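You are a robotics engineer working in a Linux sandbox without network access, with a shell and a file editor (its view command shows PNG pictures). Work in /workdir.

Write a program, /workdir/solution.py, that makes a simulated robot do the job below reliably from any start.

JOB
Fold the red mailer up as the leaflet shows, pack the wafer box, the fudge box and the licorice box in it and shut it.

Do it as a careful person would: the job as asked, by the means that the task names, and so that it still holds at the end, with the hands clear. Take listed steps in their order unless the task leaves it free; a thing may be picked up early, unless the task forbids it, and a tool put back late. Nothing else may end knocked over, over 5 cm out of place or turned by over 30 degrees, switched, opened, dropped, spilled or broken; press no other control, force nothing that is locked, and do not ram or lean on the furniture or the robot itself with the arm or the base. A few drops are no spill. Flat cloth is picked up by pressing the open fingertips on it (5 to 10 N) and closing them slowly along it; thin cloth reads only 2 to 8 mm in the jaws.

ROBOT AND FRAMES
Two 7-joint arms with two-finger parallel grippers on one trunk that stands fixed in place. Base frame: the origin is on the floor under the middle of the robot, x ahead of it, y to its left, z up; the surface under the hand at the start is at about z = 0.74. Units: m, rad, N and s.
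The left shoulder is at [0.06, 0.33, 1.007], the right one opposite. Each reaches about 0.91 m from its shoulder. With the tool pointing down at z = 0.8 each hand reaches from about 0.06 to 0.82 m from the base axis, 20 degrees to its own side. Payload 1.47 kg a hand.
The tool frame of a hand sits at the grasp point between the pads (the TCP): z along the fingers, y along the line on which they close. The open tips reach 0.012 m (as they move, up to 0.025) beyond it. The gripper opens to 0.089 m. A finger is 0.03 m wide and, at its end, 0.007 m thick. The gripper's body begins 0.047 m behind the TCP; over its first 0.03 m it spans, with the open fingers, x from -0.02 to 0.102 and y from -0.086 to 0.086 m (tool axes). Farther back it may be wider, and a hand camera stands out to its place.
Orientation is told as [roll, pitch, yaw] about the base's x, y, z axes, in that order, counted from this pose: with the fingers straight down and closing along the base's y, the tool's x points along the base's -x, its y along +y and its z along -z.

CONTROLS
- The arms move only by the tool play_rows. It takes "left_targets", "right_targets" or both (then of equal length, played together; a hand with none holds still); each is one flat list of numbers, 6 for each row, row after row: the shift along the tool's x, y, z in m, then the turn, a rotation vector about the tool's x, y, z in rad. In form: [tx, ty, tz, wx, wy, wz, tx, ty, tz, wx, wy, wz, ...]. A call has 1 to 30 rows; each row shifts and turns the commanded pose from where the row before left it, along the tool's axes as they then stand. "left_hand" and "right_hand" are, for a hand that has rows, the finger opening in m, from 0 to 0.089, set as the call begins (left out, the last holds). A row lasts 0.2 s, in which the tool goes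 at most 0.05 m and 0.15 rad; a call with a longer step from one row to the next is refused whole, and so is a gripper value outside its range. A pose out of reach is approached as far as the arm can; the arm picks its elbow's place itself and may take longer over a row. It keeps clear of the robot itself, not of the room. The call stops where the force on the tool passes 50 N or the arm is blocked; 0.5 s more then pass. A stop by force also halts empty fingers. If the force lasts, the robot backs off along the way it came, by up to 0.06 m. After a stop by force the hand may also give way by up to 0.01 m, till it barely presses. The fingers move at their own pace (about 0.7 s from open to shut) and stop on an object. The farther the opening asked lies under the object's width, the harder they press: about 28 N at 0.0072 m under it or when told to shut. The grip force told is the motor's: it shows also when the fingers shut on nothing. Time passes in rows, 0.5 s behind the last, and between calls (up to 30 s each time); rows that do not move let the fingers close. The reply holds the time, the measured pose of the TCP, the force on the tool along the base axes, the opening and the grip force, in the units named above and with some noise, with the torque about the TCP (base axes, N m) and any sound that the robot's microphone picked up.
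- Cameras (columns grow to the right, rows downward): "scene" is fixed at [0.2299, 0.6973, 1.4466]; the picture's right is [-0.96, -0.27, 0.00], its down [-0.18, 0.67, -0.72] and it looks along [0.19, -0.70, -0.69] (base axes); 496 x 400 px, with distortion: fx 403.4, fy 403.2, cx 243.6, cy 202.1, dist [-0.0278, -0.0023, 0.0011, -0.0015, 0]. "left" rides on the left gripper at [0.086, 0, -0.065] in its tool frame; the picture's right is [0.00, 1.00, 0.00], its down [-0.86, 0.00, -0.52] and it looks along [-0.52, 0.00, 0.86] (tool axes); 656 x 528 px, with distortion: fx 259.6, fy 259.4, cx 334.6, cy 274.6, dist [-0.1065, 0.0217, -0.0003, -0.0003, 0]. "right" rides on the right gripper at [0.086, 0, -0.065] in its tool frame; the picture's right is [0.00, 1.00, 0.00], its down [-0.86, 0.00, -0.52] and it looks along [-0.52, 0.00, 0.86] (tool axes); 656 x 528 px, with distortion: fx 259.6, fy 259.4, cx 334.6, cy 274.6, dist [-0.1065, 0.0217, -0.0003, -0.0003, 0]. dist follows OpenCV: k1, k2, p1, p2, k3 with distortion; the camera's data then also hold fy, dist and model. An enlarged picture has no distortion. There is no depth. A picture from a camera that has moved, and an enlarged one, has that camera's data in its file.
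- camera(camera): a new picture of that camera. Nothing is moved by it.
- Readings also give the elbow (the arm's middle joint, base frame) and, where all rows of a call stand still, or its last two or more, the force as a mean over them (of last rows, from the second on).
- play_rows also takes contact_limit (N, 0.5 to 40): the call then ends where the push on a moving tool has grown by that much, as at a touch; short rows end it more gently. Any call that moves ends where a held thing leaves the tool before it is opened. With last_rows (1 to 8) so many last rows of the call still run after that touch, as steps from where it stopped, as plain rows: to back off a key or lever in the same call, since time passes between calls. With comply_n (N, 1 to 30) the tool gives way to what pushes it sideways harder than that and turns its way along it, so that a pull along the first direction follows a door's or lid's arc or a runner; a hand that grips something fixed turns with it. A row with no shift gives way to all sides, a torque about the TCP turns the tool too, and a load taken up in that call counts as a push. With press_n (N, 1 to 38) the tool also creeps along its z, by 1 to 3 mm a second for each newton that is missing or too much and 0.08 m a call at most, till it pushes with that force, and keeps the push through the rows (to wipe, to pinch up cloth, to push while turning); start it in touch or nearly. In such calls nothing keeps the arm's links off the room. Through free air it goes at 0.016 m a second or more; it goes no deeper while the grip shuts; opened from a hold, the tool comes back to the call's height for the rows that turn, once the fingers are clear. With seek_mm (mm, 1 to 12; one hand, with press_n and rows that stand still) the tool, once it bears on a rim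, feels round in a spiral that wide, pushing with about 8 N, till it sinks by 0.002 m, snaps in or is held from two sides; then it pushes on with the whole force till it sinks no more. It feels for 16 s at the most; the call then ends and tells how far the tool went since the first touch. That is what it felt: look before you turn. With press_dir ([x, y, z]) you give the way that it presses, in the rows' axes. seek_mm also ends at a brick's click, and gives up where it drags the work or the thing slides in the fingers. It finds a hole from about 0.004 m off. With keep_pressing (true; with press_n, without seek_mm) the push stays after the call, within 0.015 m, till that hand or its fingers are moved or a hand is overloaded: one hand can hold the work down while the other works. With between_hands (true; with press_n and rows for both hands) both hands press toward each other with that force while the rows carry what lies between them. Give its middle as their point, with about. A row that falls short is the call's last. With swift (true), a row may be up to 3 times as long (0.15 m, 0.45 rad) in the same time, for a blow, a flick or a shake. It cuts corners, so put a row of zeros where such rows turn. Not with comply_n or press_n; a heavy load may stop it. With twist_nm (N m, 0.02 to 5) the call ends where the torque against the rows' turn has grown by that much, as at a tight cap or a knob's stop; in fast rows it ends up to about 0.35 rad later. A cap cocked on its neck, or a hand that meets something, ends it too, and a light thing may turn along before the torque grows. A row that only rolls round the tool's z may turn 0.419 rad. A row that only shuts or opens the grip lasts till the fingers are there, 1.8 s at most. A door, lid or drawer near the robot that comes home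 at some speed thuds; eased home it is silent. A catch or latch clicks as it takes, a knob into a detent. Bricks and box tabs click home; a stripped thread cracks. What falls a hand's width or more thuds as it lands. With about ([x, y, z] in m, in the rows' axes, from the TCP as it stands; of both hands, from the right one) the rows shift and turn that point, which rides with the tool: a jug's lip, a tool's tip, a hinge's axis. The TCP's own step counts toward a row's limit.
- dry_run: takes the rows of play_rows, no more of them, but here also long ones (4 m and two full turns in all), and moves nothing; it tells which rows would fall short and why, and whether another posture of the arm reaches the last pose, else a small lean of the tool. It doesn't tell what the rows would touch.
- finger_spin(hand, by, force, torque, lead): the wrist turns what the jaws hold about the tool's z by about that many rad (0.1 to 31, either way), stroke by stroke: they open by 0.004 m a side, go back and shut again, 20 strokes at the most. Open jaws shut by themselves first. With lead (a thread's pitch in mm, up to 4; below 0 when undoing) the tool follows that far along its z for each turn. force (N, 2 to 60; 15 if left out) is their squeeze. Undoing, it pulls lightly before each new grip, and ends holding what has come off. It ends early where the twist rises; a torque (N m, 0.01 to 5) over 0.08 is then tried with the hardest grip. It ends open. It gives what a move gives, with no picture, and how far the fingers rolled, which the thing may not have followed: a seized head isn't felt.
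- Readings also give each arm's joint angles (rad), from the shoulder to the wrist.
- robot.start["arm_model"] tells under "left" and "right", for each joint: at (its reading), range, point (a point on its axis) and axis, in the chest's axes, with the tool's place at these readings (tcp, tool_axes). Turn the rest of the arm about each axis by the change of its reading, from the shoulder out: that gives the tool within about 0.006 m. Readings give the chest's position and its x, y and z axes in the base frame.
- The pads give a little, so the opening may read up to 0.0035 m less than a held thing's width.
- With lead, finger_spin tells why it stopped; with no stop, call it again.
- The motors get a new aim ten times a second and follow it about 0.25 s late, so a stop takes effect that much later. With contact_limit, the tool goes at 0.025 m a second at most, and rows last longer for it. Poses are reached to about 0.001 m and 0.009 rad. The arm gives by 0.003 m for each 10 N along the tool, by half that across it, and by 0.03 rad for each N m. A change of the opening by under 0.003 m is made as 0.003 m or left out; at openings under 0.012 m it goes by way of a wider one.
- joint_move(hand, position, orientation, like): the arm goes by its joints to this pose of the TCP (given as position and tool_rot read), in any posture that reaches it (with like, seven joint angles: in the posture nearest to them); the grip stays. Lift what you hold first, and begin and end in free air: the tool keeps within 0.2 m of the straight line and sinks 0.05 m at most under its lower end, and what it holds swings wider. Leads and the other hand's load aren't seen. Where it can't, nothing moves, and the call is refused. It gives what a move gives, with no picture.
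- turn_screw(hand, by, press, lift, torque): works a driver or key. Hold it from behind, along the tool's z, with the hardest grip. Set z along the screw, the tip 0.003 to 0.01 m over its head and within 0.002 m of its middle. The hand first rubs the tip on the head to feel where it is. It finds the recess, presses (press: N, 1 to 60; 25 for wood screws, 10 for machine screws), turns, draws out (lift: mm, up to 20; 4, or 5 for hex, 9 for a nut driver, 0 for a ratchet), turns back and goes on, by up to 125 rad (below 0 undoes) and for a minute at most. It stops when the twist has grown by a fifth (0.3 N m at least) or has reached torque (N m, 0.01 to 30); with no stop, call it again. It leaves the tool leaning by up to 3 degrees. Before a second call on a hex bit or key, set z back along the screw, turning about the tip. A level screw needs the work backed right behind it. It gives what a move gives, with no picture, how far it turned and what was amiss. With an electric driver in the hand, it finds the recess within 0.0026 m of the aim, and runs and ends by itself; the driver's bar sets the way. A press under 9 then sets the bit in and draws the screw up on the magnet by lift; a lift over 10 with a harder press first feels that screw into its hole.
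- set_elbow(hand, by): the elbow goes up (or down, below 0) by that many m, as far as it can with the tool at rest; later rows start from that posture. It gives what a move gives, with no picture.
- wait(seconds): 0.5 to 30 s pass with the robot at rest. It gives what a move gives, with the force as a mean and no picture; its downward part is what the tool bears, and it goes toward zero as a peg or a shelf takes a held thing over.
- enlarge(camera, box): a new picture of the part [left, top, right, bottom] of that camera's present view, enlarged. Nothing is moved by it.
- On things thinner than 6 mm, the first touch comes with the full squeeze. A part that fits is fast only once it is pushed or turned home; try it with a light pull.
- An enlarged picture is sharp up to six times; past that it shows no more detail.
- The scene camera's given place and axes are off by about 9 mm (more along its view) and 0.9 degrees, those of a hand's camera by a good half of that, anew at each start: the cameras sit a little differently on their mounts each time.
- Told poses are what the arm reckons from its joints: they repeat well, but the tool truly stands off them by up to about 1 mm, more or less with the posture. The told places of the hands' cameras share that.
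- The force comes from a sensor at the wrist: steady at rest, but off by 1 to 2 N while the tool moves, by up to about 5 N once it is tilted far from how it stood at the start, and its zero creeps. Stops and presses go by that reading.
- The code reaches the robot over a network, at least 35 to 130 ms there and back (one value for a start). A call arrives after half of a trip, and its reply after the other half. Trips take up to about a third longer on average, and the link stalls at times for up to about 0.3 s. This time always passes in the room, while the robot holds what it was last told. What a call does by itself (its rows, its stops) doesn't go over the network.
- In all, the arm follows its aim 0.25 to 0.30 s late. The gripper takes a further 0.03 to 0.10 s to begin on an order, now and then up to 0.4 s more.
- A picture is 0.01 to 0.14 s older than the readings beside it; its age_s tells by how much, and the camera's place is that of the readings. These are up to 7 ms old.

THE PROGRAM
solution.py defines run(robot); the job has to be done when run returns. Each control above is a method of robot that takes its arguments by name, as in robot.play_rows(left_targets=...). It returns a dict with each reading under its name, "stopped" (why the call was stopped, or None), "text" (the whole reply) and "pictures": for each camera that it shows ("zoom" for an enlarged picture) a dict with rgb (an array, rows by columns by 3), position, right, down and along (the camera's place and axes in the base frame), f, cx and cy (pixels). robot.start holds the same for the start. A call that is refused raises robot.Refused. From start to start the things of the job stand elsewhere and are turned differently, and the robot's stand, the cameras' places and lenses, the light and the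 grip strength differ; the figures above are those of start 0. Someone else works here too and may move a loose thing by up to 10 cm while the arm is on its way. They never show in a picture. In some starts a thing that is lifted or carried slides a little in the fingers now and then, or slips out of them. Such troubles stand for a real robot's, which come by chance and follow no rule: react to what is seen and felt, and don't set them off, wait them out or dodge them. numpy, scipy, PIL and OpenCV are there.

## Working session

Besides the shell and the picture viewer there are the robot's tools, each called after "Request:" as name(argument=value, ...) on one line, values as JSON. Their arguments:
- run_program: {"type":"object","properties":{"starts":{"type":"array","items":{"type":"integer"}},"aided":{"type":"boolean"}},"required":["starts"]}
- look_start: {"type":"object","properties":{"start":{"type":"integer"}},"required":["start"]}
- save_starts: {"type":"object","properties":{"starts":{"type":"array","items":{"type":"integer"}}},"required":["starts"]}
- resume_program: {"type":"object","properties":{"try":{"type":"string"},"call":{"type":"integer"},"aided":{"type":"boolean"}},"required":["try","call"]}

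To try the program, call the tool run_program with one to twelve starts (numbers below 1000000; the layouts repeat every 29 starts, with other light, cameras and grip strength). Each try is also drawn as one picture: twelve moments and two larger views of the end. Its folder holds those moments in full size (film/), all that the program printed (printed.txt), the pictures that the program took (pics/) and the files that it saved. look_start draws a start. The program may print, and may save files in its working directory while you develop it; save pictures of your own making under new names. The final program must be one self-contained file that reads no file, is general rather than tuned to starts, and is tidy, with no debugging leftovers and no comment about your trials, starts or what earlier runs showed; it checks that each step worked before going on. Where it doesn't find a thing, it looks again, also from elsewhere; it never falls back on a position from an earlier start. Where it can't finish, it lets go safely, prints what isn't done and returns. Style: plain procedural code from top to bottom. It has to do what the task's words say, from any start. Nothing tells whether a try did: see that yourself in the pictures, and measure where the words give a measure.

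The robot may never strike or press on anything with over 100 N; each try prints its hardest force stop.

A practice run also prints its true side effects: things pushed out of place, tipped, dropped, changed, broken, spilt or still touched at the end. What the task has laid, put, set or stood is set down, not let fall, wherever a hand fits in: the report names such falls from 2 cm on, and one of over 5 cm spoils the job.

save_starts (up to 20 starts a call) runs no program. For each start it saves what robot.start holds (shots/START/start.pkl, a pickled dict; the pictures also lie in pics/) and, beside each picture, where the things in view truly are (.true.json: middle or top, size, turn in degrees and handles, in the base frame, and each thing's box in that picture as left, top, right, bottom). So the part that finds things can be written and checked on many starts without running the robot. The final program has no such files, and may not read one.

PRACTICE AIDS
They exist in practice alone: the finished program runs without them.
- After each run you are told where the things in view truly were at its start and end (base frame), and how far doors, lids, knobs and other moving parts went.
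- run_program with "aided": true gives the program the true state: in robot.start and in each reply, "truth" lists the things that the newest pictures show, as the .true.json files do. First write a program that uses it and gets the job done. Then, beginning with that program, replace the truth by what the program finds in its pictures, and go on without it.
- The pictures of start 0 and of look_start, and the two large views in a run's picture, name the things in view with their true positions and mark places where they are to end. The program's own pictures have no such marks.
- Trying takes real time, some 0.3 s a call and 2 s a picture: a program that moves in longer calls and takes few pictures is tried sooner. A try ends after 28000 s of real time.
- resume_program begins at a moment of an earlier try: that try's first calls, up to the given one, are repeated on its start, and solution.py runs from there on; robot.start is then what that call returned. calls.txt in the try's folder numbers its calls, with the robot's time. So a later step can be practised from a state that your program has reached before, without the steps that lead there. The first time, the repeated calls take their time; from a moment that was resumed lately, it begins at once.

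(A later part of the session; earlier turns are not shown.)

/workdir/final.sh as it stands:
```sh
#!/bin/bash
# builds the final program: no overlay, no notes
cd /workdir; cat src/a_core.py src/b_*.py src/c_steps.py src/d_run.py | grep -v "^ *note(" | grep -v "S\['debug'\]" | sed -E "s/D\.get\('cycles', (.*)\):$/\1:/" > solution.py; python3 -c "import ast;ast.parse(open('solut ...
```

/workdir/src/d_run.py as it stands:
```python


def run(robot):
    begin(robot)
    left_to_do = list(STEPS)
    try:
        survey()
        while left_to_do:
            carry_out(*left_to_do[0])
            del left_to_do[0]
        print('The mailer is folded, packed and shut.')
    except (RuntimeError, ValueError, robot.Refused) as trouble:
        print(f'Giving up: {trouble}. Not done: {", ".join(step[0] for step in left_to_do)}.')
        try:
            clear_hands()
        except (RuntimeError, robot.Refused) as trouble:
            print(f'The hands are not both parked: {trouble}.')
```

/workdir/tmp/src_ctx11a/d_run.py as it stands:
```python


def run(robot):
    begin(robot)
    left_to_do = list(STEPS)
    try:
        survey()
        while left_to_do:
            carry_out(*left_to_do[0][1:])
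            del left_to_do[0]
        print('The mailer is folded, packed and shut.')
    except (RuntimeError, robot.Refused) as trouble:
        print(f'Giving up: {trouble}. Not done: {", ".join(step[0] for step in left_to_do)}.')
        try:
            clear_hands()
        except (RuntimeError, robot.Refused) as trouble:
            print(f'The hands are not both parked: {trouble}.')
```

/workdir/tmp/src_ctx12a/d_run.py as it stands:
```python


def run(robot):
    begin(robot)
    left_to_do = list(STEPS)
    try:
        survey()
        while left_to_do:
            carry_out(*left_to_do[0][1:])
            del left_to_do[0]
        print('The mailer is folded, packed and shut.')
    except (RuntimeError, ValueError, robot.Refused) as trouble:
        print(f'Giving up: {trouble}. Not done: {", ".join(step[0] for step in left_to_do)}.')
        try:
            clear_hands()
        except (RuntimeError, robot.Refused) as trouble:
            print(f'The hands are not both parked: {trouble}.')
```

View /workdir/tmp/fin_v4b.png

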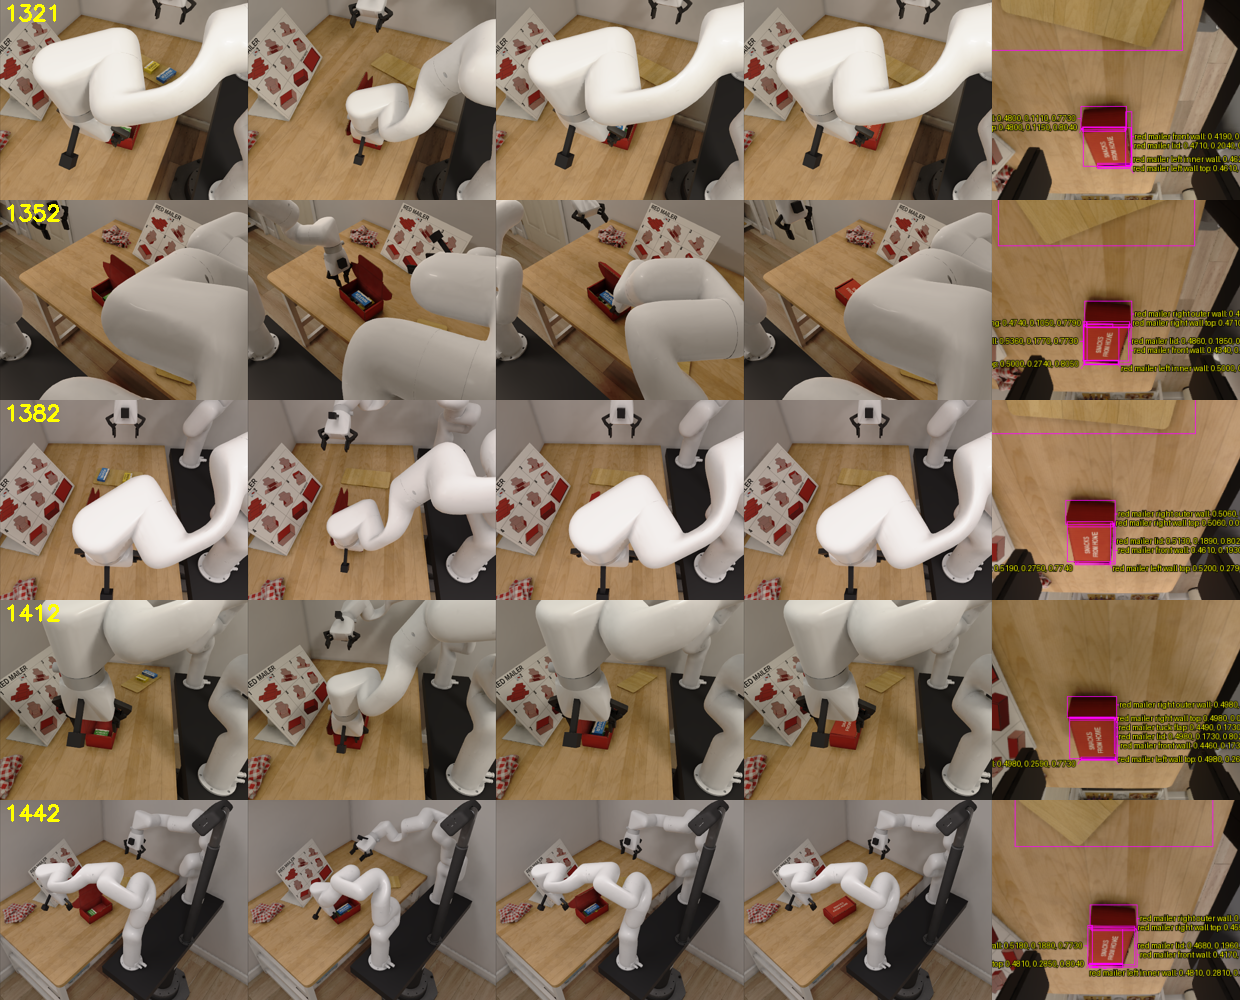

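Request:
run_program(starts=[1352,556,1382], aided=true)

```text
start 1352: the program ran to its end; ended at 868 s after 505 calls; force stops 0; side effects: none; picture: runs/107_start1352/film.png
truly, at the start (base frame, m): red mailer middle [0.448, 0.173, 0.741], turned -52.0 degrees; wafer box middle [0.396, -0.206, 0.758], turned 106.0 degrees; red mailer inside top [0.451, 0.175, 0.743], turned -52.0 degrees; fudge box middle [0.475, -0.177, 0.759], turned 111.0 degrees; licorice box middle [0.555, -0.147, 0.758], turned 116.0 degrees; treat board middle [0.475, -0.177, 0.744], turned 111.0 degrees; red mailer left outer wall middle [0.371, 0.272, 0.741], turned to -0.0 degrees (shut 90.0, open 0.0); red mailer front wall middle [0.383, 0.122, 0.741], turned to 0.0 degrees (shut 90.0, open 0.0); red mailer left front ear middle [0.315, 0.212, 0.741], turned to -0.0 degrees (shut 90.0, open 0.0); red mailer back wall middle [0.514, 0.224, 0.741], turned to -0.0 degrees (shut 90.0, open 0.0); red mailer left back ear middle [0.443, 0.312, 0.741], turned to 0.0 degrees (shut 90.0, open 0.0); red mailer left wall top middle [0.35, 0.299, 0.741], turned to -0.0 degrees (shut 90.0, open 0.0); red mailer left inner wall middle [0.329, 0.326, 0.741], turned to 0.0 degrees (shut 90.0, open 0.0); red mailer right inner wall middle [0.567, 0.02, 0.741], turned to -0.0 degrees (shut 90.0, open 0.0); red mailer right outer wall middle [0.525, 0.074, 0.741], turned to -0.0 degrees (shut 90.0, open 0.0); red mailer lid middle [0.578, 0.274, 0.741], turned to -0.0 degrees (shut 90.0, open 0.0)
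truly, at the end (base frame, m): red mailer middle [0.489, 0.182, 0.741], turned -96.0 degrees; wafer box middle [0.396, -0.206, 0.758], turned 106.0 degrees; red mailer inside top [0.493, 0.182, 0.743], turned -96.0 degrees; fudge box middle [0.475, -0.177, 0.759], turned 111.0 degrees; licorice box middle [0.555, -0.147, 0.758], turned 116.0 degrees; red mailer left lid wing middle [0.554, 0.281, 0.854], turned to -1.0 degrees (shut 90.0, open 0.0); red mailer left wall top middle [0.498, 0.272, 0.804], turned to 92.5 degrees (shut 90.0, open 0.0); red mailer right lid wing middle [0.532, 0.072, 0.854], turned to -1.2 degrees (shut 90.0, open 0.0); treat board middle [0.475, -0.177, 0.744], turned 111.0 degrees; red mailer tuck flap middle [0.544, 0.177, 0.932], turned to 1.1 degrees (shut 90.0, open 0.0); red mailer left front ear middle [0.469, 0.275, 0.772], turned to 89.5 degrees (shut 90.0, open 0.0); red mailer left outer wall middle [0.499, 0.275, 0.773], turned to 89.6 degrees (shut 90.0, open 0.0); red mailer left inner wall middle [0.498, 0.268, 0.774], turned to 86.8 degrees (shut 90.0, open 0.0); red mailer left back ear middle [0.527, 0.269, 0.772], turned to 89.5 degrees (shut 90.0, open 0.0); red mailer right wall top middle [0.48, 0.093, 0.804], turned to 92.9 degrees (shut 90.0, open 0.0); red mailer lid middle [0.542, 0.177, 0.854], turned to -0.8 degrees (shut 90.0, open 0.0)
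truly, parts that move: red mailer left outer wall turns from 90 (shut) to 0 (open) degrees: -0 at the start, -0 to 90.7 on the way, 89.6 at the end; red mailer front wall turns from 90 (shut) to 0 (open) degrees: 0 at the start, 0 to 147.2 on the way, 89.3 at the end; red mailer left front ear turns from 90 (shut) to 0 (open) degrees: -0 at the start, -28.7 to 167.9 on the way, 89.5 at the end; red mailer back wall turns from 90 (shut) to 0 (open) degrees: -0 at the start, -0 to 145.8 on the way, 89.3 at the end; red mailer left back ear turns from 90 (shut) to 0 (open) degrees: 0 at the start, -9.5 to 172 on the way, 89.5 at the end; red mailer left wall top turns from 90 (shut) to 0 (open) degrees: -0 at the start, -0.2 to 94.4 on the way, 92.5 at the end; red mailer left inner wall turns from 90 (shut) to 0 (open) degrees: 0 at the start, 0 to 140 on the way, 86.8 at the end; red mailer right inner wall turns from 90 (shut) to 0 (open) degrees: -0 at the start, -0 to 138.1 on the way, 86.5 at the end
 E1 E2layout 18 err [ 0.7 -0.9  0.1] table [303, 807] boxes [2, 1, 0]
  91 front=7/9  111 front=91/88  134 back=0/0  143 back=4/4  165 back=34/34  199 back=88/86 E252  347 li=5/5  367 lo=48/48  390 ri=3/4  399 ri=6/6  419 ro=49/91  [445] heard: click
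  463 ro=91/90  [488] heard: click
  505 lo=90/90505 end: lo=90 front=89 lfe=90 back=89 lbe=90 lt=92 li=87 ri=86 ro=90 rfe=89 rt=93 rbe=89

start 556: the program ran to its end; ended at 939 s after 522 calls; force stops 0; side effects: none; picture: runs/107_start556/film.png
truly, at the start (base frame, m): red mailer middle [0.539, 0.146, 0.741], turned -116.0 degrees; wafer box middle [0.745, -0.31, 0.758], turned -143.0 degrees; red mailer inside top [0.542, 0.144, 0.743], turned -116.0 degrees; fudge box middle [0.689, -0.246, 0.759], turned -138.0 degrees; licorice box middle [0.632, -0.183, 0.758], turned -133.0 degrees; red mailer right inner wall middle [0.454, -0.028, 0.741], turned to -0.0 degrees (shut 90.0, open 0.0); treat board middle [0.689, -0.246, 0.744], turned -138.0 degrees; red mailer right front ear middle [0.416, 0.08, 0.741], turned to -0.0 degrees (shut 90.0, open 0.0); red mailer right wall top middle [0.469, 0.002, 0.741], turned to -0.0 degrees (shut 90.0, open 0.0); red mailer front wall middle [0.464, 0.182, 0.741], turned to 0.0 degrees (shut 90.0, open 0.0); red mailer right back ear middle [0.563, 0.009, 0.741], turned to 0.0 degrees (shut 90.0, open 0.0); red mailer right outer wall middle [0.484, 0.033, 0.741], turned to -0.0 degrees (shut 90.0, open 0.0); red mailer right lid wing middle [0.64, -0.021, 0.741], turned to 0.0 degrees (shut 90.0, open 0.0); red mailer left front ear middle [0.514, 0.283, 0.741], turned to -0.0 degrees (shut 90.0, open 0.0); red mailer back wall middle [0.613, 0.109, 0.741], turned to -0.0 degrees (shut 90.0, open 0.0); red mailer left outer wall middle [0.593, 0.258, 0.741], turned to -0.0 degrees (shut 90.0, open 0.0)
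truly, at the end (base frame, m): red mailer middle [0.497, 0.173, 0.741], turned -93.0 degrees; wafer box middle [0.745, -0.31, 0.758], turned -143.0 degrees; red mailer inside top [0.501, 0.173, 0.743], turned -93.0 degrees; fudge box middle [0.689, -0.246, 0.759], turned -138.0 degrees; licorice box middle [0.632, -0.183, 0.758], turned -133.0 degrees; red mailer left lid wing middle [0.556, 0.276, 0.854], turned to -1.2 degrees (shut 90.0, open 0.0); red mailer right lid wing middle [0.545, 0.066, 0.854], turned to -1.0 degrees (shut 90.0, open 0.0); red mailer left wall top middle [0.501, 0.264, 0.804], turned to 93.1 degrees (shut 90.0, open 0.0); red mailer tuck flap middle [0.551, 0.171, 0.932], turned to 1.1 degrees (shut 90.0, open 0.0); red mailer left front ear middle [0.472, 0.265, 0.772], turned to 89.4 degrees (shut 90.0, open 0.0); red mailer left outer wall middle [0.501, 0.267, 0.773], turned to 89.6 degrees (shut 90.0, open 0.0); red mailer left inner wall middle [0.501, 0.26, 0.773], turned to 86.3 degrees (shut 90.0, open 0.0); red mailer right wall top middle [0.492, 0.083, 0.804], turned to 92.0 degrees (shut 90.0, open 0.0); red mailer lid middle [0.55, 0.171, 0.854], turned to -0.7 degrees (shut 90.0, open 0.0); red mailer right outer wall middle [0.492, 0.08, 0.773], turned to 89.6 degrees (shut 90.0, open 0.0); red mailer right inner wall middle [0.492, 0.087, 0.774], turned to 87.3 degrees (shut 90.0, open 0.0)
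truly, parts that move: red mailer right inner wall turns from 90 (shut) to 0 (open) degrees: -0 at the start, -0.4 to 133.7 on the way, 87.3 at the end; red mailer right front ear turns from 90 (shut) to 0 (open) degrees: -0 at the start, -28.7 to 170.1 on the way, 89.7 at the end; red mailer right wall top turns from 90 (shut) to 0 (open) degrees: -0 at the start, -0.3 to 93.2 on the way, 92 at the end; red mailer front wall turns from 90 (shut) to 0 (open) degrees: 0 at the start, 0 to 147.2 on the way, 89.4 at the end; red mailer right back ear turns from 90 (shut) to 0 (open) degrees: 0 at the start, -21.5 to 172 on the way, 89.7 at the end; red mailer right outer wall turns from 90 (shut) to 0 (open) degrees: -0 at the start, -0.1 to 91 on the way, 89.6 at the end; red mailer right lid wing turns from 90 (shut) to 0 (open) degrees: 0 at the start, -1.1 to 0 on the way, -1 at the end; red mailer left front ear turns from 90 (shut) to 0 (open) degrees: -0 at the start, -28.7 to 166.4 on the way, 89.4 at the end
 E1 E2layout 5 err [ 0.2  0.1 -0.2] table [396, 840] boxes [1, 7, 26]
  91 front=9/8  111 front=93/88  152 back=-0/0  161 back=4/4  179 back=35/34  209 back=87/86  352 li=4/5  372 lo=48/48  395 ri=3/4  404 ri=5/6  424 ro=49/49  [457] heard: click
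  478 ro=89/90  [504] heard: click
  522 lo=90/90522 end: ri=87 rfe=90 rt=92 front=89 rbe=90 ro=90 lfe=89 back=89 lo=90 lbe=89 lt=93 li=86

start 1382: the program ran to its end; ended at 874 s after 496 calls; force stops 0; side effects: none; picture: runs/107_start1382/film.png
truly, at the start (base frame, m): red mailer middle [0.354, 0.152, 0.741], turned -110.0 degrees; wafer box middle [0.569, -0.174, 0.758], turned -101.0 degrees; red mailer inside top [0.357, 0.151, 0.743], turned -110.0 degrees; fudge box middle [0.485, -0.165, 0.759], turned -96.0 degrees; licorice box middle [0.4, -0.155, 0.758], turned -91.0 degrees; red mailer back wall middle [0.432, 0.123, 0.741], turned to -0.0 degrees (shut 90.0, open 0.0); red mailer left back ear middle [0.469, 0.23, 0.741], turned to 0.0 degrees (shut 90.0, open 0.0); treat board middle [0.485, -0.165, 0.744], turned -96.0 degrees; red mailer left outer wall middle [0.397, 0.269, 0.741], turned to -0.0 degrees (shut 90.0, open 0.0); red mailer lid middle [0.508, 0.095, 0.741], turned to -0.0 degrees (shut 90.0, open 0.0); red mailer left lid wing middle [0.544, 0.194, 0.741], turned to 0.0 degrees (shut 90.0, open 0.0); red mailer left wall top middle [0.409, 0.302, 0.741], turned to -0.0 degrees (shut 90.0, open 0.0); red mailer front wall middle [0.276, 0.181, 0.741], turned to 0.0 degrees (shut 90.0, open 0.0); red mailer right back ear middle [0.391, 0.018, 0.741], turned to 0.0 degrees (shut 90.0, open 0.0); red mailer left front ear middle [0.316, 0.286, 0.741], turned to -0.0 degrees (shut 90.0, open 0.0); red mailer left inner wall middle [0.42, 0.334, 0.741], turned to -0.0 degrees (shut 90.0, open 0.0)
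truly, at the end (base frame, m): red mailer middle [0.515, 0.19, 0.741], turned -94.0 degrees; wafer box middle [0.569, -0.174, 0.758], turned -101.0 degrees; red mailer inside top [0.519, 0.19, 0.743], turned -94.0 degrees; fudge box middle [0.485, -0.165, 0.759], turned -96.0 degrees; licorice box middle [0.4, -0.155, 0.758], turned -91.0 degrees; red mailer left lid wing middle [0.576, 0.292, 0.854], turned to -1.3 degrees (shut 90.0, open 0.0); red mailer left wall top middle [0.521, 0.28, 0.804], turned to 93.0 degrees (shut 90.0, open 0.0); treat board middle [0.485, -0.165, 0.744], turned -96.0 degrees; red mailer tuck flap middle [0.57, 0.187, 0.932], turned to 1.1 degrees (shut 90.0, open 0.0); red mailer right lid wing middle [0.562, 0.082, 0.854], turned to -1.2 degrees (shut 90.0, open 0.0); red mailer left front ear middle [0.492, 0.282, 0.772], turned to 89.4 degrees (shut 90.0, open 0.0); red mailer left outer wall middle [0.522, 0.284, 0.773], turned to 89.6 degrees (shut 90.0, open 0.0); red mailer left inner wall middle [0.521, 0.277, 0.773], turned to 86.3 degrees (shut 90.0, open 0.0); red mailer left back ear middle [0.551, 0.278, 0.772], turned to 89.4 degrees (shut 90.0, open 0.0); red mailer lid middle [0.569, 0.187, 0.854], turned to -0.8 degrees (shut 90.0, open 0.0); red mailer right wall top middle [0.51, 0.1, 0.804], turned to 91.9 degrees (shut 90.0, open 0.0)
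truly, parts that move: red mailer back wall turns from 90 (shut) to 0 (open) degrees: -0 at the start, -0 to 145.6 on the way, 89.4 at the end; red mailer left back ear turns from 90 (shut) to 0 (open) degrees: 0 at the start, -9.2 to 172 on the way, 89.4 at the end; red mailer left outer wall turns from 90 (shut) to 0 (open) degrees: -0 at the start, -0 to 90.9 on the way, 89.6 at the end; red mailer lid turns from 90 (shut) to 0 (open) degrees: -0 at the start, -0.9 to 12.2 on the way, -0.8 at the end; red mailer left lid wing turns from 90 (shut) to 0 (open) degrees: 0 at the start, -1.4 to 12.1 on the way, -1.3 at the end; red mailer left wall top turns from 90 (shut) to 0 (open) degrees: -0 at the start, -0.2 to 94.7 on the way, 93 at the end; red mailer front wall turns from 90 (shut) to 0 (open) degrees: 0 at the start, 0 to 147.3 on the way, 89.4 at the end; red mailer right back ear turns from 90 (shut) to 0 (open) degrees: 0 at the start, -21.9 to 172 on the way, 89.6 at the end
 E1 E2layout 19 err [-0.4  0.3  0.2] table [198, 753] boxes [1, 1, 1]
  91 front=9/9  111 front=91/88  134 back=0/0  143 back=4/4  165 back=34/34  195 back=88/86  335 li=5/6  355 lo=49/48  378 ri=4/4  387 ri=7/8  407 ro=48/91  [434] heard: click
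  453 ro=89/90  [479] heard: click
  496 lo=89/90496 end: back=89 lbe=89 lo=90 lt=93 front=89 rbe=90 lfe=89 li=86 ro=90 rt=92 rfe=90 ri=88
```

```bash
cd /workdir && ./final.sh; cmp solution.py tmp/final_v4.py && echo SAME; wc solution.py; ls runs | tail -20
```

```text
1306 solution.py
SAME
 1306  8495 64468 solution.py
103_start494
103_start556
104_start1015
104_start1046
104_start1077
104_start1108
104_start1139
105_start1170
105_start1201
105_start1231
105_start1261
105_start1291
106_start1321
106_start1352
106_start1382
106_start1412
106_start1442
107_start1352
107_start1382
107_start556
```

```bash
cd /workdir && sed -n 1,420p solution.py
```

```text
"""Fold the red mailer, pack the three boxes into it and shut it.

Lengths are in mm and angles in degrees, except in calls to the robot. World frame: the base
frame with z counted from the table top. Mailer frame: origin in the middle of the mailer's
floor, u toward the lid, v to the left, z up. A pose is a pair (position, rotation matrix).
"""
import cv2
import numpy as np
from scipy.optimize import least_squares
from scipy.spatial.transform import Rotation

LEFT, RIGHT = 'left', 'right'
SIDE = {LEFT: 1, RIGHT: -1}
OTHER = {LEFT: RIGHT, RIGHT: LEFT}
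CAMERAS = ('scene', LEFT, RIGHT)
TABLE = np.array([0.0, 0.0, 740.0])
DOWN = np.diag([-1.0, 1.0, -1.0])
FINGER_EDGE = 15.4
RIGHT_WALL = -480

# What the program knows: the last reading, each hand's target, the mailer's place and folds, the boxes and so on.
S = {}


# ---------------------------------------------------------------- poses

def cos(angle):
    return np.cos(np.radians(angle))


def sin(angle):
    return np.sin(np.radians(angle))


def wrap(angle, period=360):
    return (angle + period / 2) % period - period / 2


def turn(x=0.0, y=0.0, z=0.0):
    return Rotation.from_rotvec([x, y, z], degrees=True).as_matrix()


def turn_between(first, second):
    return Rotation.from_matrix(first.T @ second).as_rotvec()


def aim(yaw, lean_u=0, lean_v=0):
    """Hand pointing down, its camera toward -u at yaw 0, its wrist leaning toward u and v."""
    return turn(-lean_v, lean_u) @ turn(z=yaw) @ DOWN


def fingertip(opening=0, edge=0):
    """The middle of the fingertips in the tool frame, or with edge=1 their edge on the camera's side."""
    return np.array([edge * FINGER_EDGE, 0, np.interp(opening, [0, 20, 50, 65, 89], [24.2, 25.2, 22.8, 19.7, 12])])


def tip_at(u, v, z, rotation, opening=0, edge=0):
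    return np.array([u, v, z]) - rotation @ fingertip(opening, edge), rotation


def edge_at(yaw, out, across, z, lean):
    """The shut fingers' edge, `out` from the mailer's middle in the direction `yaw` and facing it."""
    return tip_at(*turn(z=yaw) @ [out, across, z], turn(z=yaw) @ aim(0, lean), edge=1)


def carried(place, pose):
    """A pose given in the frame that lies at place = (x, y, yaw)."""
    rotation = turn(z=place[2])
    return rotation @ pose[0] + [place[0], place[1], 0], rotation @ pose[1]


def to_world(pose):
    return carried(S['place'], pose)


def to_mailer(pose):
    x, y, yaw = S['place']
    return turn(z=-yaw) @ (pose[0] - [x, y, 0]), turn(z=-yaw) @ pose[1]


def measured(hand):
    reading = S['reading']
    rotation = Rotation.from_euler('xyz', reading[hand + '_tool_rot']).as_matrix() @ DOWN
    return np.array(reading[hand + '_position']) * 1000 - TABLE, rotation


def tip_now(hand, edge=0):
    position, rotation = to_mailer(measured(hand))
    return position + rotation @ fingertip(0, edge)


def shifted(hand, du=0, dv=0, dz=0):
    position, rotation = to_mailer(S['target'][hand])
    return position + [du, dv, dz], rotation


def force(hand):
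    return turn(z=-S['place'][2]) @ S['reading'][hand + '_ft_force']


def opening(hand):
    return S['reading'][hand + '_gripper_width'] * 1000


def subdivide(start, path, step, angle=0.12):
    poses = []
    for end in path:
        shift, rotation = end[0] - start[0], turn_between(start[1], end[1])
        count = int(max(1, np.ceil(np.linalg.norm(shift) / step), np.ceil(np.linalg.norm(rotation) / angle)))
        for part in np.arange(1, count + 1) / count:
            poses.append((start[0] + part * shift, start[1] @ Rotation.from_rotvec(part * rotation).as_matrix()))
        start = end
    return poses


# ---------------------------------------------------------------- arm postures

def arm_chain(hand, joints):
    """Joint points, joint axes, TCP and tool rotation for each row of joint angles."""
    model = S['arm_model'][hand]
    rotation = np.tile(np.eye(3), (len(joints), 1, 1))
    origin = np.tile(S['chest'], (len(joints), 1))
    points, axes = [], []
    for k in range(7):
        point, axis = 1000 * np.array(model['point'][k]), np.array(model['axis'][k])
        points.append(origin + rotation @ point)
        axes.append(rotation @ axis)
        step = Rotation.from_rotvec(np.outer(joints[:, k] - model['at'][k], axis)).as_matrix()
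        origin = origin + np.einsum('nij,nj->ni', rotation, point - step @ point)
        rotation = rotation @ step
    tcp = origin + rotation @ (1000 * np.array(model['tcp']))
    return np.stack(points, 1), np.stack(axes, 1), tcp, rotation @ np.transpose(model['tool_axes'])


def follow(hand, joints, pose, steps, free=(1, 1, 1, 1, 1, 1, 1)):
    """Joint angles near the given ones that reach the pose, and by how much they miss it."""
    for _ in range(steps):
        points, axes, tcp, tool = arm_chain(hand, joints)
        error = np.hstack([pose[0] - tcp, 300 * Rotation.from_matrix(pose[1] @ tool.transpose(0, 2, 1)).as_rotvec()])
        jacobian = np.dstack([np.cross(axes, tcp[:, None] - points), 300 * axes]) * np.array(free)[:, None]
        square = jacobian.transpose(0, 2, 1) @ jacobian + 200 * np.eye(6)
        change = (jacobian @ np.linalg.solve(square, error[..., None]))[..., 0]
        joints = joints + change / np.maximum(1, np.abs(change).max(1, keepdims=True) / 0.3)
    return joints, np.linalg.norm(error, axis=1)


def wall_gap(hand, joints):
    """How far the forearm, which bulges along the elbow's axis, stays off the room's right wall in each posture."""
    points, axes, _, _ = arm_chain(hand, joints)
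    return np.minimum(points[:, 3, 1] - 125 * np.abs(axes[:, 3, 1]) - 45, points[:, 4, 1] - 90) - RIGHT_WALL


def arm_gap(hand, joints):
    """How far the forearm stays off the other arm, where that now stands, in each posture."""
    points = arm_chain(hand, joints)[0]
    other = arm_chain(OTHER[hand], np.array([S['reading'][OTHER[hand] + '_joint angles']]))[0][0]
    other = np.concatenate([np.linspace(other[3], other[4], 8), np.linspace(other[4], other[6], 3)])
    forearm = np.linspace(points[:, 3], points[:, 4], 6, axis=1)[:, :5]
    return np.linalg.norm(forearm[:, :, None] - other, axis=3).min((1, 2)) - 175


def posture_margin(hand, joints):
    """How far (rad) each posture stays from joint stops, full stretch, the body, the other arm and the wall."""
    low, high = np.transpose(S['arm_model'][hand]['range'])
    elbow = arm_chain(hand, joints)[0][:, 3]
    off_body = elbow[:, 1] - 120 if hand == LEFT else -20 - elbow[:, 1]
    return np.min([2 * (joints - low).min(1), 2 * (high - joints).min(1), joints[:, 3] - 0.4, 3.1 - joints[:, 3],
                   2.6 - joints[:, 5], (elbow[:, 2] - 300) / 200, off_body / 200,
                   arm_gap(hand, joints) / 100, wall_gap(hand, joints) / 100], axis=0)


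def best_posture(hand, path):
    """The joint angles at the start of a path (world frame) from which the arm follows it best."""
    wrist = path[0][0] - 247 * path[0][1][:, 2] - arm_chain(hand, np.zeros((1, 7)))[0][0, 0]
    heading = -SIDE[hand] * np.arctan2(wrist[1], wrist[0])
    start = np.array([[heading - 0.6 * elbow, 0.2, elbow, 2.0, roll, 0.9, spin]
                      for elbow in np.linspace(-1.5, 1.5, 11) for roll in (-1.2, 0, 1.2) for spin in (-2, 0, 2)])
    start, _ = follow(hand, start, path[0], 50, free=(1, 1, 0, 1, 1, 1, 1))
    start[:, ::2] = wrap(start[:, ::2], 2 * np.pi)
    joints, margin, travel = start, np.full(len(start), 0.7), 0
    for pose in path[:1] + subdivide(path[0], path[1:], 40, 0.2):
        before = joints
        joints, miss = follow(hand, joints, pose, 4)
        margin = np.minimum(margin, posture_margin(hand, joints) - miss / 10)
        travel = np.maximum(travel, np.abs(joints - before).max(1))
    best = np.argmax(margin - 0.08 * np.abs(start[:, 2]) - 0.5 * travel)
    return start[best], margin[best]


# ---------------------------------------------------------------- moving

def record(reading, hand):
    """Keep the reply to a move of this hand, and check that what was held is held still."""
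    pressing = OTHER[hand] + '_still pressing with'
    before, S['reading'] = S['reading'], reading
    if pressing in before and pressing not in reading:
        raise RuntimeError(f'the hold on the mailer was lost ({reading["stopped"] or "it gave way"})')
    if S['taken from'] is not None and reading['right_gripper_force'] < 1.2:
        S['taken from'] = None
        raise RuntimeError('the box slipped out of the fingers')


def play(hand, poses, **options):
    rows, last = [], S['target'][hand]
    for pose in poses:
        rows += [*last[1].T @ (pose[0] - last[0]) / 1000, *turn_between(last[1], pose[1])]
        last = pose
    record(S['robot'].play_rows(**{hand + '_targets': [float(x) for x in rows]}, **options), hand)
    S['target'][hand] = measured(hand) if S['reading']['stopped'] or 'press_n' in options else last
    S['clicks'] += 'click' in S['reading']['text']
    return S['reading']['stopped']


def steer_elbow(hand, poses):
    """Move the right elbow inward if these rows would bring it to the wall. Tells how many of them to play now.

    An elbow that leans inward goes farther in as it is lowered; one that leans outward comes in as it is raised.
    """
    for tries in range(3 if hand == RIGHT else 0):
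        postures = [np.array([S['reading'][hand + '_joint angles']])]
        for pose in poses:
            postures.append(follow(hand, postures[-1], pose, 3)[0])
        gaps, leans = wall_gap(hand, np.vstack(postures))[1:], arm_chain(hand, np.vstack(postures))[1][:, 3, 2]
        outward = (gaps < 0) & (leans[1:] > 0.07)
        if tries < 2 and (outward[0] or gaps.min() < -8 and leans[0] < -0.12):
            record(S['robot'].set_elbow(hand=hand, by=0.1 if outward[0] else -0.025), hand)
        else:
            return max(np.argmax(outward), 1) if outward.any() else len(poses)
    return len(poses)


def move(hand, path, step=30, grip=None, slack=15, **options):
    """Move along poses given in the mailer frame. True if a contact limit ended the move."""
    if grip is not None:
        options[hand + '_hand'] = grip / 1000
    poses = subdivide(S['target'][hand], [to_world(pose) for pose in path], step)
    while poses:
        count = steer_elbow(hand, poses[:30])
        stopped = play(hand, poses[:count], **options)
        position, rotation = measured(hand)
        if stopped and 'left the tool' in stopped:
            gaps = [np.linalg.norm(p - position) + 200 * np.linalg.norm(turn_between(r, rotation)) for p, r in poses[:count]]
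            rest = subdivide((position, rotation), poses[int(np.argmin(gaps)):], step)
            poses = [(position, rotation)] * 6 * ('press_n' in options) + rest
        elif stopped and 'contact_limit' in options:
            return True
        elif stopped or np.linalg.norm(position - S['target'][hand][0]) > slack:
            S['target'][hand] = position, rotation
            raise RuntimeError(f'the {hand} hand did not get where it was sent ({stopped or "fell short"})')
        else:
            poses = poses[count:]
    return False


def touch(hand, pose, limit, step=2):
    return move(hand, [pose], step=step, contact_limit=limit)


def set_grip(hand, width, rows=4):
    move(hand, [shifted(hand)] * rows, grip=width, slack=40)


def wait(seconds):
    S['reading'] = S['robot'].wait(seconds=seconds)


def joint_move(hand, pose, joints):
    low, high = np.transpose(S['arm_model'][hand]['range'])
    try:
        reading = S['robot'].joint_move(
            hand=hand, position=[float(x) for x in (pose[0] + TABLE) / 1000],
            orientation=[float(x) for x in Rotation.from_matrix(pose[1] @ DOWN).as_euler('xyz')],
            like=[float(x) for x in np.clip(joints, low, high)])
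    except S['robot'].Refused:
        return False
    record(reading, hand)
    S['target'][hand] = measured(hand)
    if reading['stopped']:
        raise RuntimeError(f'the {hand} arm was stopped on its way')
    return np.linalg.norm(S['target'][hand][0] - pose[0]) < 15


def stages_to(hand, joints, extra):
    """Poses and postures to go by, if the arm would stray on its direct way to this posture.

    They keep the hand from swinging down, far ahead or across, and the arm off the wall and the other arm.
    """
    present = S['reading'][hand + '_joint angles']
    low, high = np.tile(np.transpose(S['arm_model'][hand]['range']), 4) + [[0.1], [-0.1]]

    def costs(stages):
        way = np.vstack([present, stages.reshape(4, 7), joints])
        postures = np.array([np.interp(np.linspace(0, 5, 11), range(6), angles) for angles in way.T]).T
        points, _, tcp, _ = arm_chain(hand, postures)
        off_line = (np.linspace(tcp[0], tcp[-1], 11) + [170, 0, extra] - tcp) * [-1, SIDE[hand], 1]
        too_near = np.maximum(0, np.transpose([RIGHT_WALL + 130 - tcp[:, 1], RIGHT_WALL + 150 - points[:, 4, 1],
                                               -3 * wall_gap(hand, postures) - 30, -arm_gap(hand, postures)]))
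        strays = np.hstack([off_line, too_near - np.linspace(too_near[0], too_near[-1], 11)])[1:-1]
        return np.concatenate([np.maximum(strays, 0).ravel(), 30 * np.diff(way, axis=0).ravel()])
    direct = np.clip(np.linspace(present, joints, 6)[1:-1].ravel(), low, high)
    if not extra and costs(direct).max() < 40 and wall_gap(hand, np.array([present, joints])).min() > -10:
        return []
    stages = least_squares(costs, direct, bounds=(low, high), max_nfev=25).x.reshape(4, 7)
    return list(zip(zip(*arm_chain(hand, stages)[2:]), stages))


def swing_to(hand, path):
    """Go by the joints to the first pose of the path, in the posture that suits all of it."""
    path = [to_world(pose) for pose in path]
    joints, _ = best_posture(hand, path)
    for extra in (0, 20, 80):
        for pose, stage in stages_to(hand, joints, extra):
            joint_move(hand, pose, stage)
        if joint_move(hand, path[0], joints):
            return
    raise RuntimeError(f'the {hand} arm found no way to its next place')


def raised(pose, height):
    return np.array([pose[0][0], pose[0][1], max(pose[0][2], height)]), pose[1]


def travel_height():
    """TCP height at which a hand passes over the mailer as it now stands."""
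    return max(panel[:, 2].max() for panel in panel_outlines(S['fold']).values()) + 90


def rise(hand):
    """Go straight up. A press that was kept ends on the way and leaves the hand a little short."""
    S['target'][hand] = measured(hand)
    move(hand, [raised(shifted(hand), travel_height())], slack=60)
    S['target'][hand] = measured(hand)


def approach(hand, path, grip=0):
    """Come over the start of the path, look where the mailer lies now, and go down to it."""
    height, before = travel_height(), S['place'].copy()
    rise(hand)
    swing_to(hand, [raised(path[0], height)] + path + [raised(path[-1], height)])
    look(hand)
    if np.linalg.norm((S['place'] - before) / (25, 25, 8)) > 1:
        raise RuntimeError('the mailer had moved')
    move(hand, [raised(path[0], height), path[0]], grip=grip)


def parking(hand):
    """The hand's pose at rest: on its own side, its camera on the mailer and its fingers out of the view."""
    return np.array([440, 150 + 290 * SIDE[hand], 300]), aim(-90 * SIDE[hand], 0, 15 * SIDE[hand])


def sidestep(hand):
    """Get a hand that is stuck in the air off the wall or out from under the other arm."""
    position, rotation = S['target'][hand] = measured(hand)
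    if position[2] > 100:
        step = np.clip(parking(hand)[0][1] - position[1], -70, 70)
        move(hand, [to_mailer((position + [0, step, 0], rotation))], step=5, slack=80, contact_limit=5)


def withdraw(hand):
    parked = parking(hand)
    if np.linalg.norm(measured(hand)[0] - parked[0]) > 5:
        rise(hand)
        swing_to(hand, [to_mailer(parked)])
    if opening(hand) < 85:
        set_grip(hand, 88)


def press_down(hand, newtons, brace=0):
    """Press on what lies under the fingers; slanted toward the shoulder, as the arm yields outward."""
    position, rotation = S['target'][hand]
    inward = (arm_chain(hand, np.zeros((1, 7)))[0][0, 0] - position) * [1, 1, 0]
    way = 0.2 * inward / np.linalg.norm(inward) + [0, 0, -1]
    rows = [(position, rotation)] * 8 + [to_world(shifted(hand, du=brace))] * 4 * (brace != 0)
    way = rotation.T @ way / np.linalg.norm(way)
    play(hand, rows, press_n=newtons, keep_pressing=True, press_dir=[float(x) for x in way])


def pin(hand, u, v, rotation, spread=0, z=3, newtons=26, brace=0, then=()):
    """Hold the mailer down with the fingertips at this point of it."""
    z += FINGER_EDGE * abs(rotation[2, 0]) + (4.7 + spread / 2) * abs(rotation[2, 1])
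    path = [tip_at(u, v, z + height, rotation, spread) for height in (50, 6, -6)]
    approach(hand, path + [carried(place, path[1]) for place in then], grip=spread)
    move(hand, path[1:2])
    if not touch(hand, path[2], 4):
        raise RuntimeError('the mailer was not under the holding hand')
    press_down(hand, newtons, brace)
    S['held at'][hand], S['fold']['floor'] = measured(hand)[0], 0


def keep_up(holder):
    """The mailer goes along with the hand that holds it when that yields."""
    S['place'][:2] += (measured(holder)[0] - S['held at'][holder])[:2]
    S['held at'][holder] = measured(holder)[0]


# ---------------------------------------------------------------- the mailer's shape

def panels():
    """name: (parent, point on the crease, crease direction, outline in the flat blank)."""
    whole = lambda half: half + [(u, -v) for u, v in half[::-1]]
    table = {'floor': (None, (51.5, 0), (0, 1), whole([(-51.5, 93.4), (51.5, 93.4)])),
             'front': ('floor', (-51.5, 0), (0, 1), whole([(-51.5, 89.9), (-114, 89.9)])),
             'back': ('floor', (51.5, 0), (0, -1), whole([(51.5, 89.9), (114.6, 89.9)])),
             'lid': ('back', (114.6, 0), (0, -1), whole([(114.6, 82.1), (214.5, 82.1)])),
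             'tuck': ('lid', (214.5, 0), (0, -1), whole([(214.5, 77), (254, 77), (265, 71), (270.5, 59)]))}
    ear = [(55, 89.9), (55, 134), (58, 137), (96, 137), (110.5, 112), (112, 89.9)]
    for hand, sg in SIDE.items():
        for name, parent, crease, outline in (
                ('back ear', 'back', 89.9, ear),
                ('front ear', 'front', 89.9, [(-u, v) for u, v in ear]),
                ('wing', 'lid', 82.1, [(115.5, 82.1), (122.5, 100), (138, 120), (160.5, 136), (188.5, 136), (207, 82.1)]),
                ('outer', 'floor', 93.4, [(-53, 93.4), (53, 93.4), (53, 156.4), (-53, 156.4)]),
                ('top', f'{hand} outer', 156.4, [(-48.8, 156.4), (48.8, 156.4), (48.8, 163.2), (-48.8, 163.2)]),
                ('inner', f'{hand} top', 163.2, [(-48.8, 163.2), (48.8, 163.2), (45.5, 223.8), (-45.5, 223.8)])):
            table[f'{hand} {name}'] = parent, (0, sg * crease), (sg, 0), [(u, sg * v) for u, v in outline]
    return table


def rim_points(outline):
    """Every 5 mm round a panel: the point on both faces, one a little farther on, and the panel's middle."""
```

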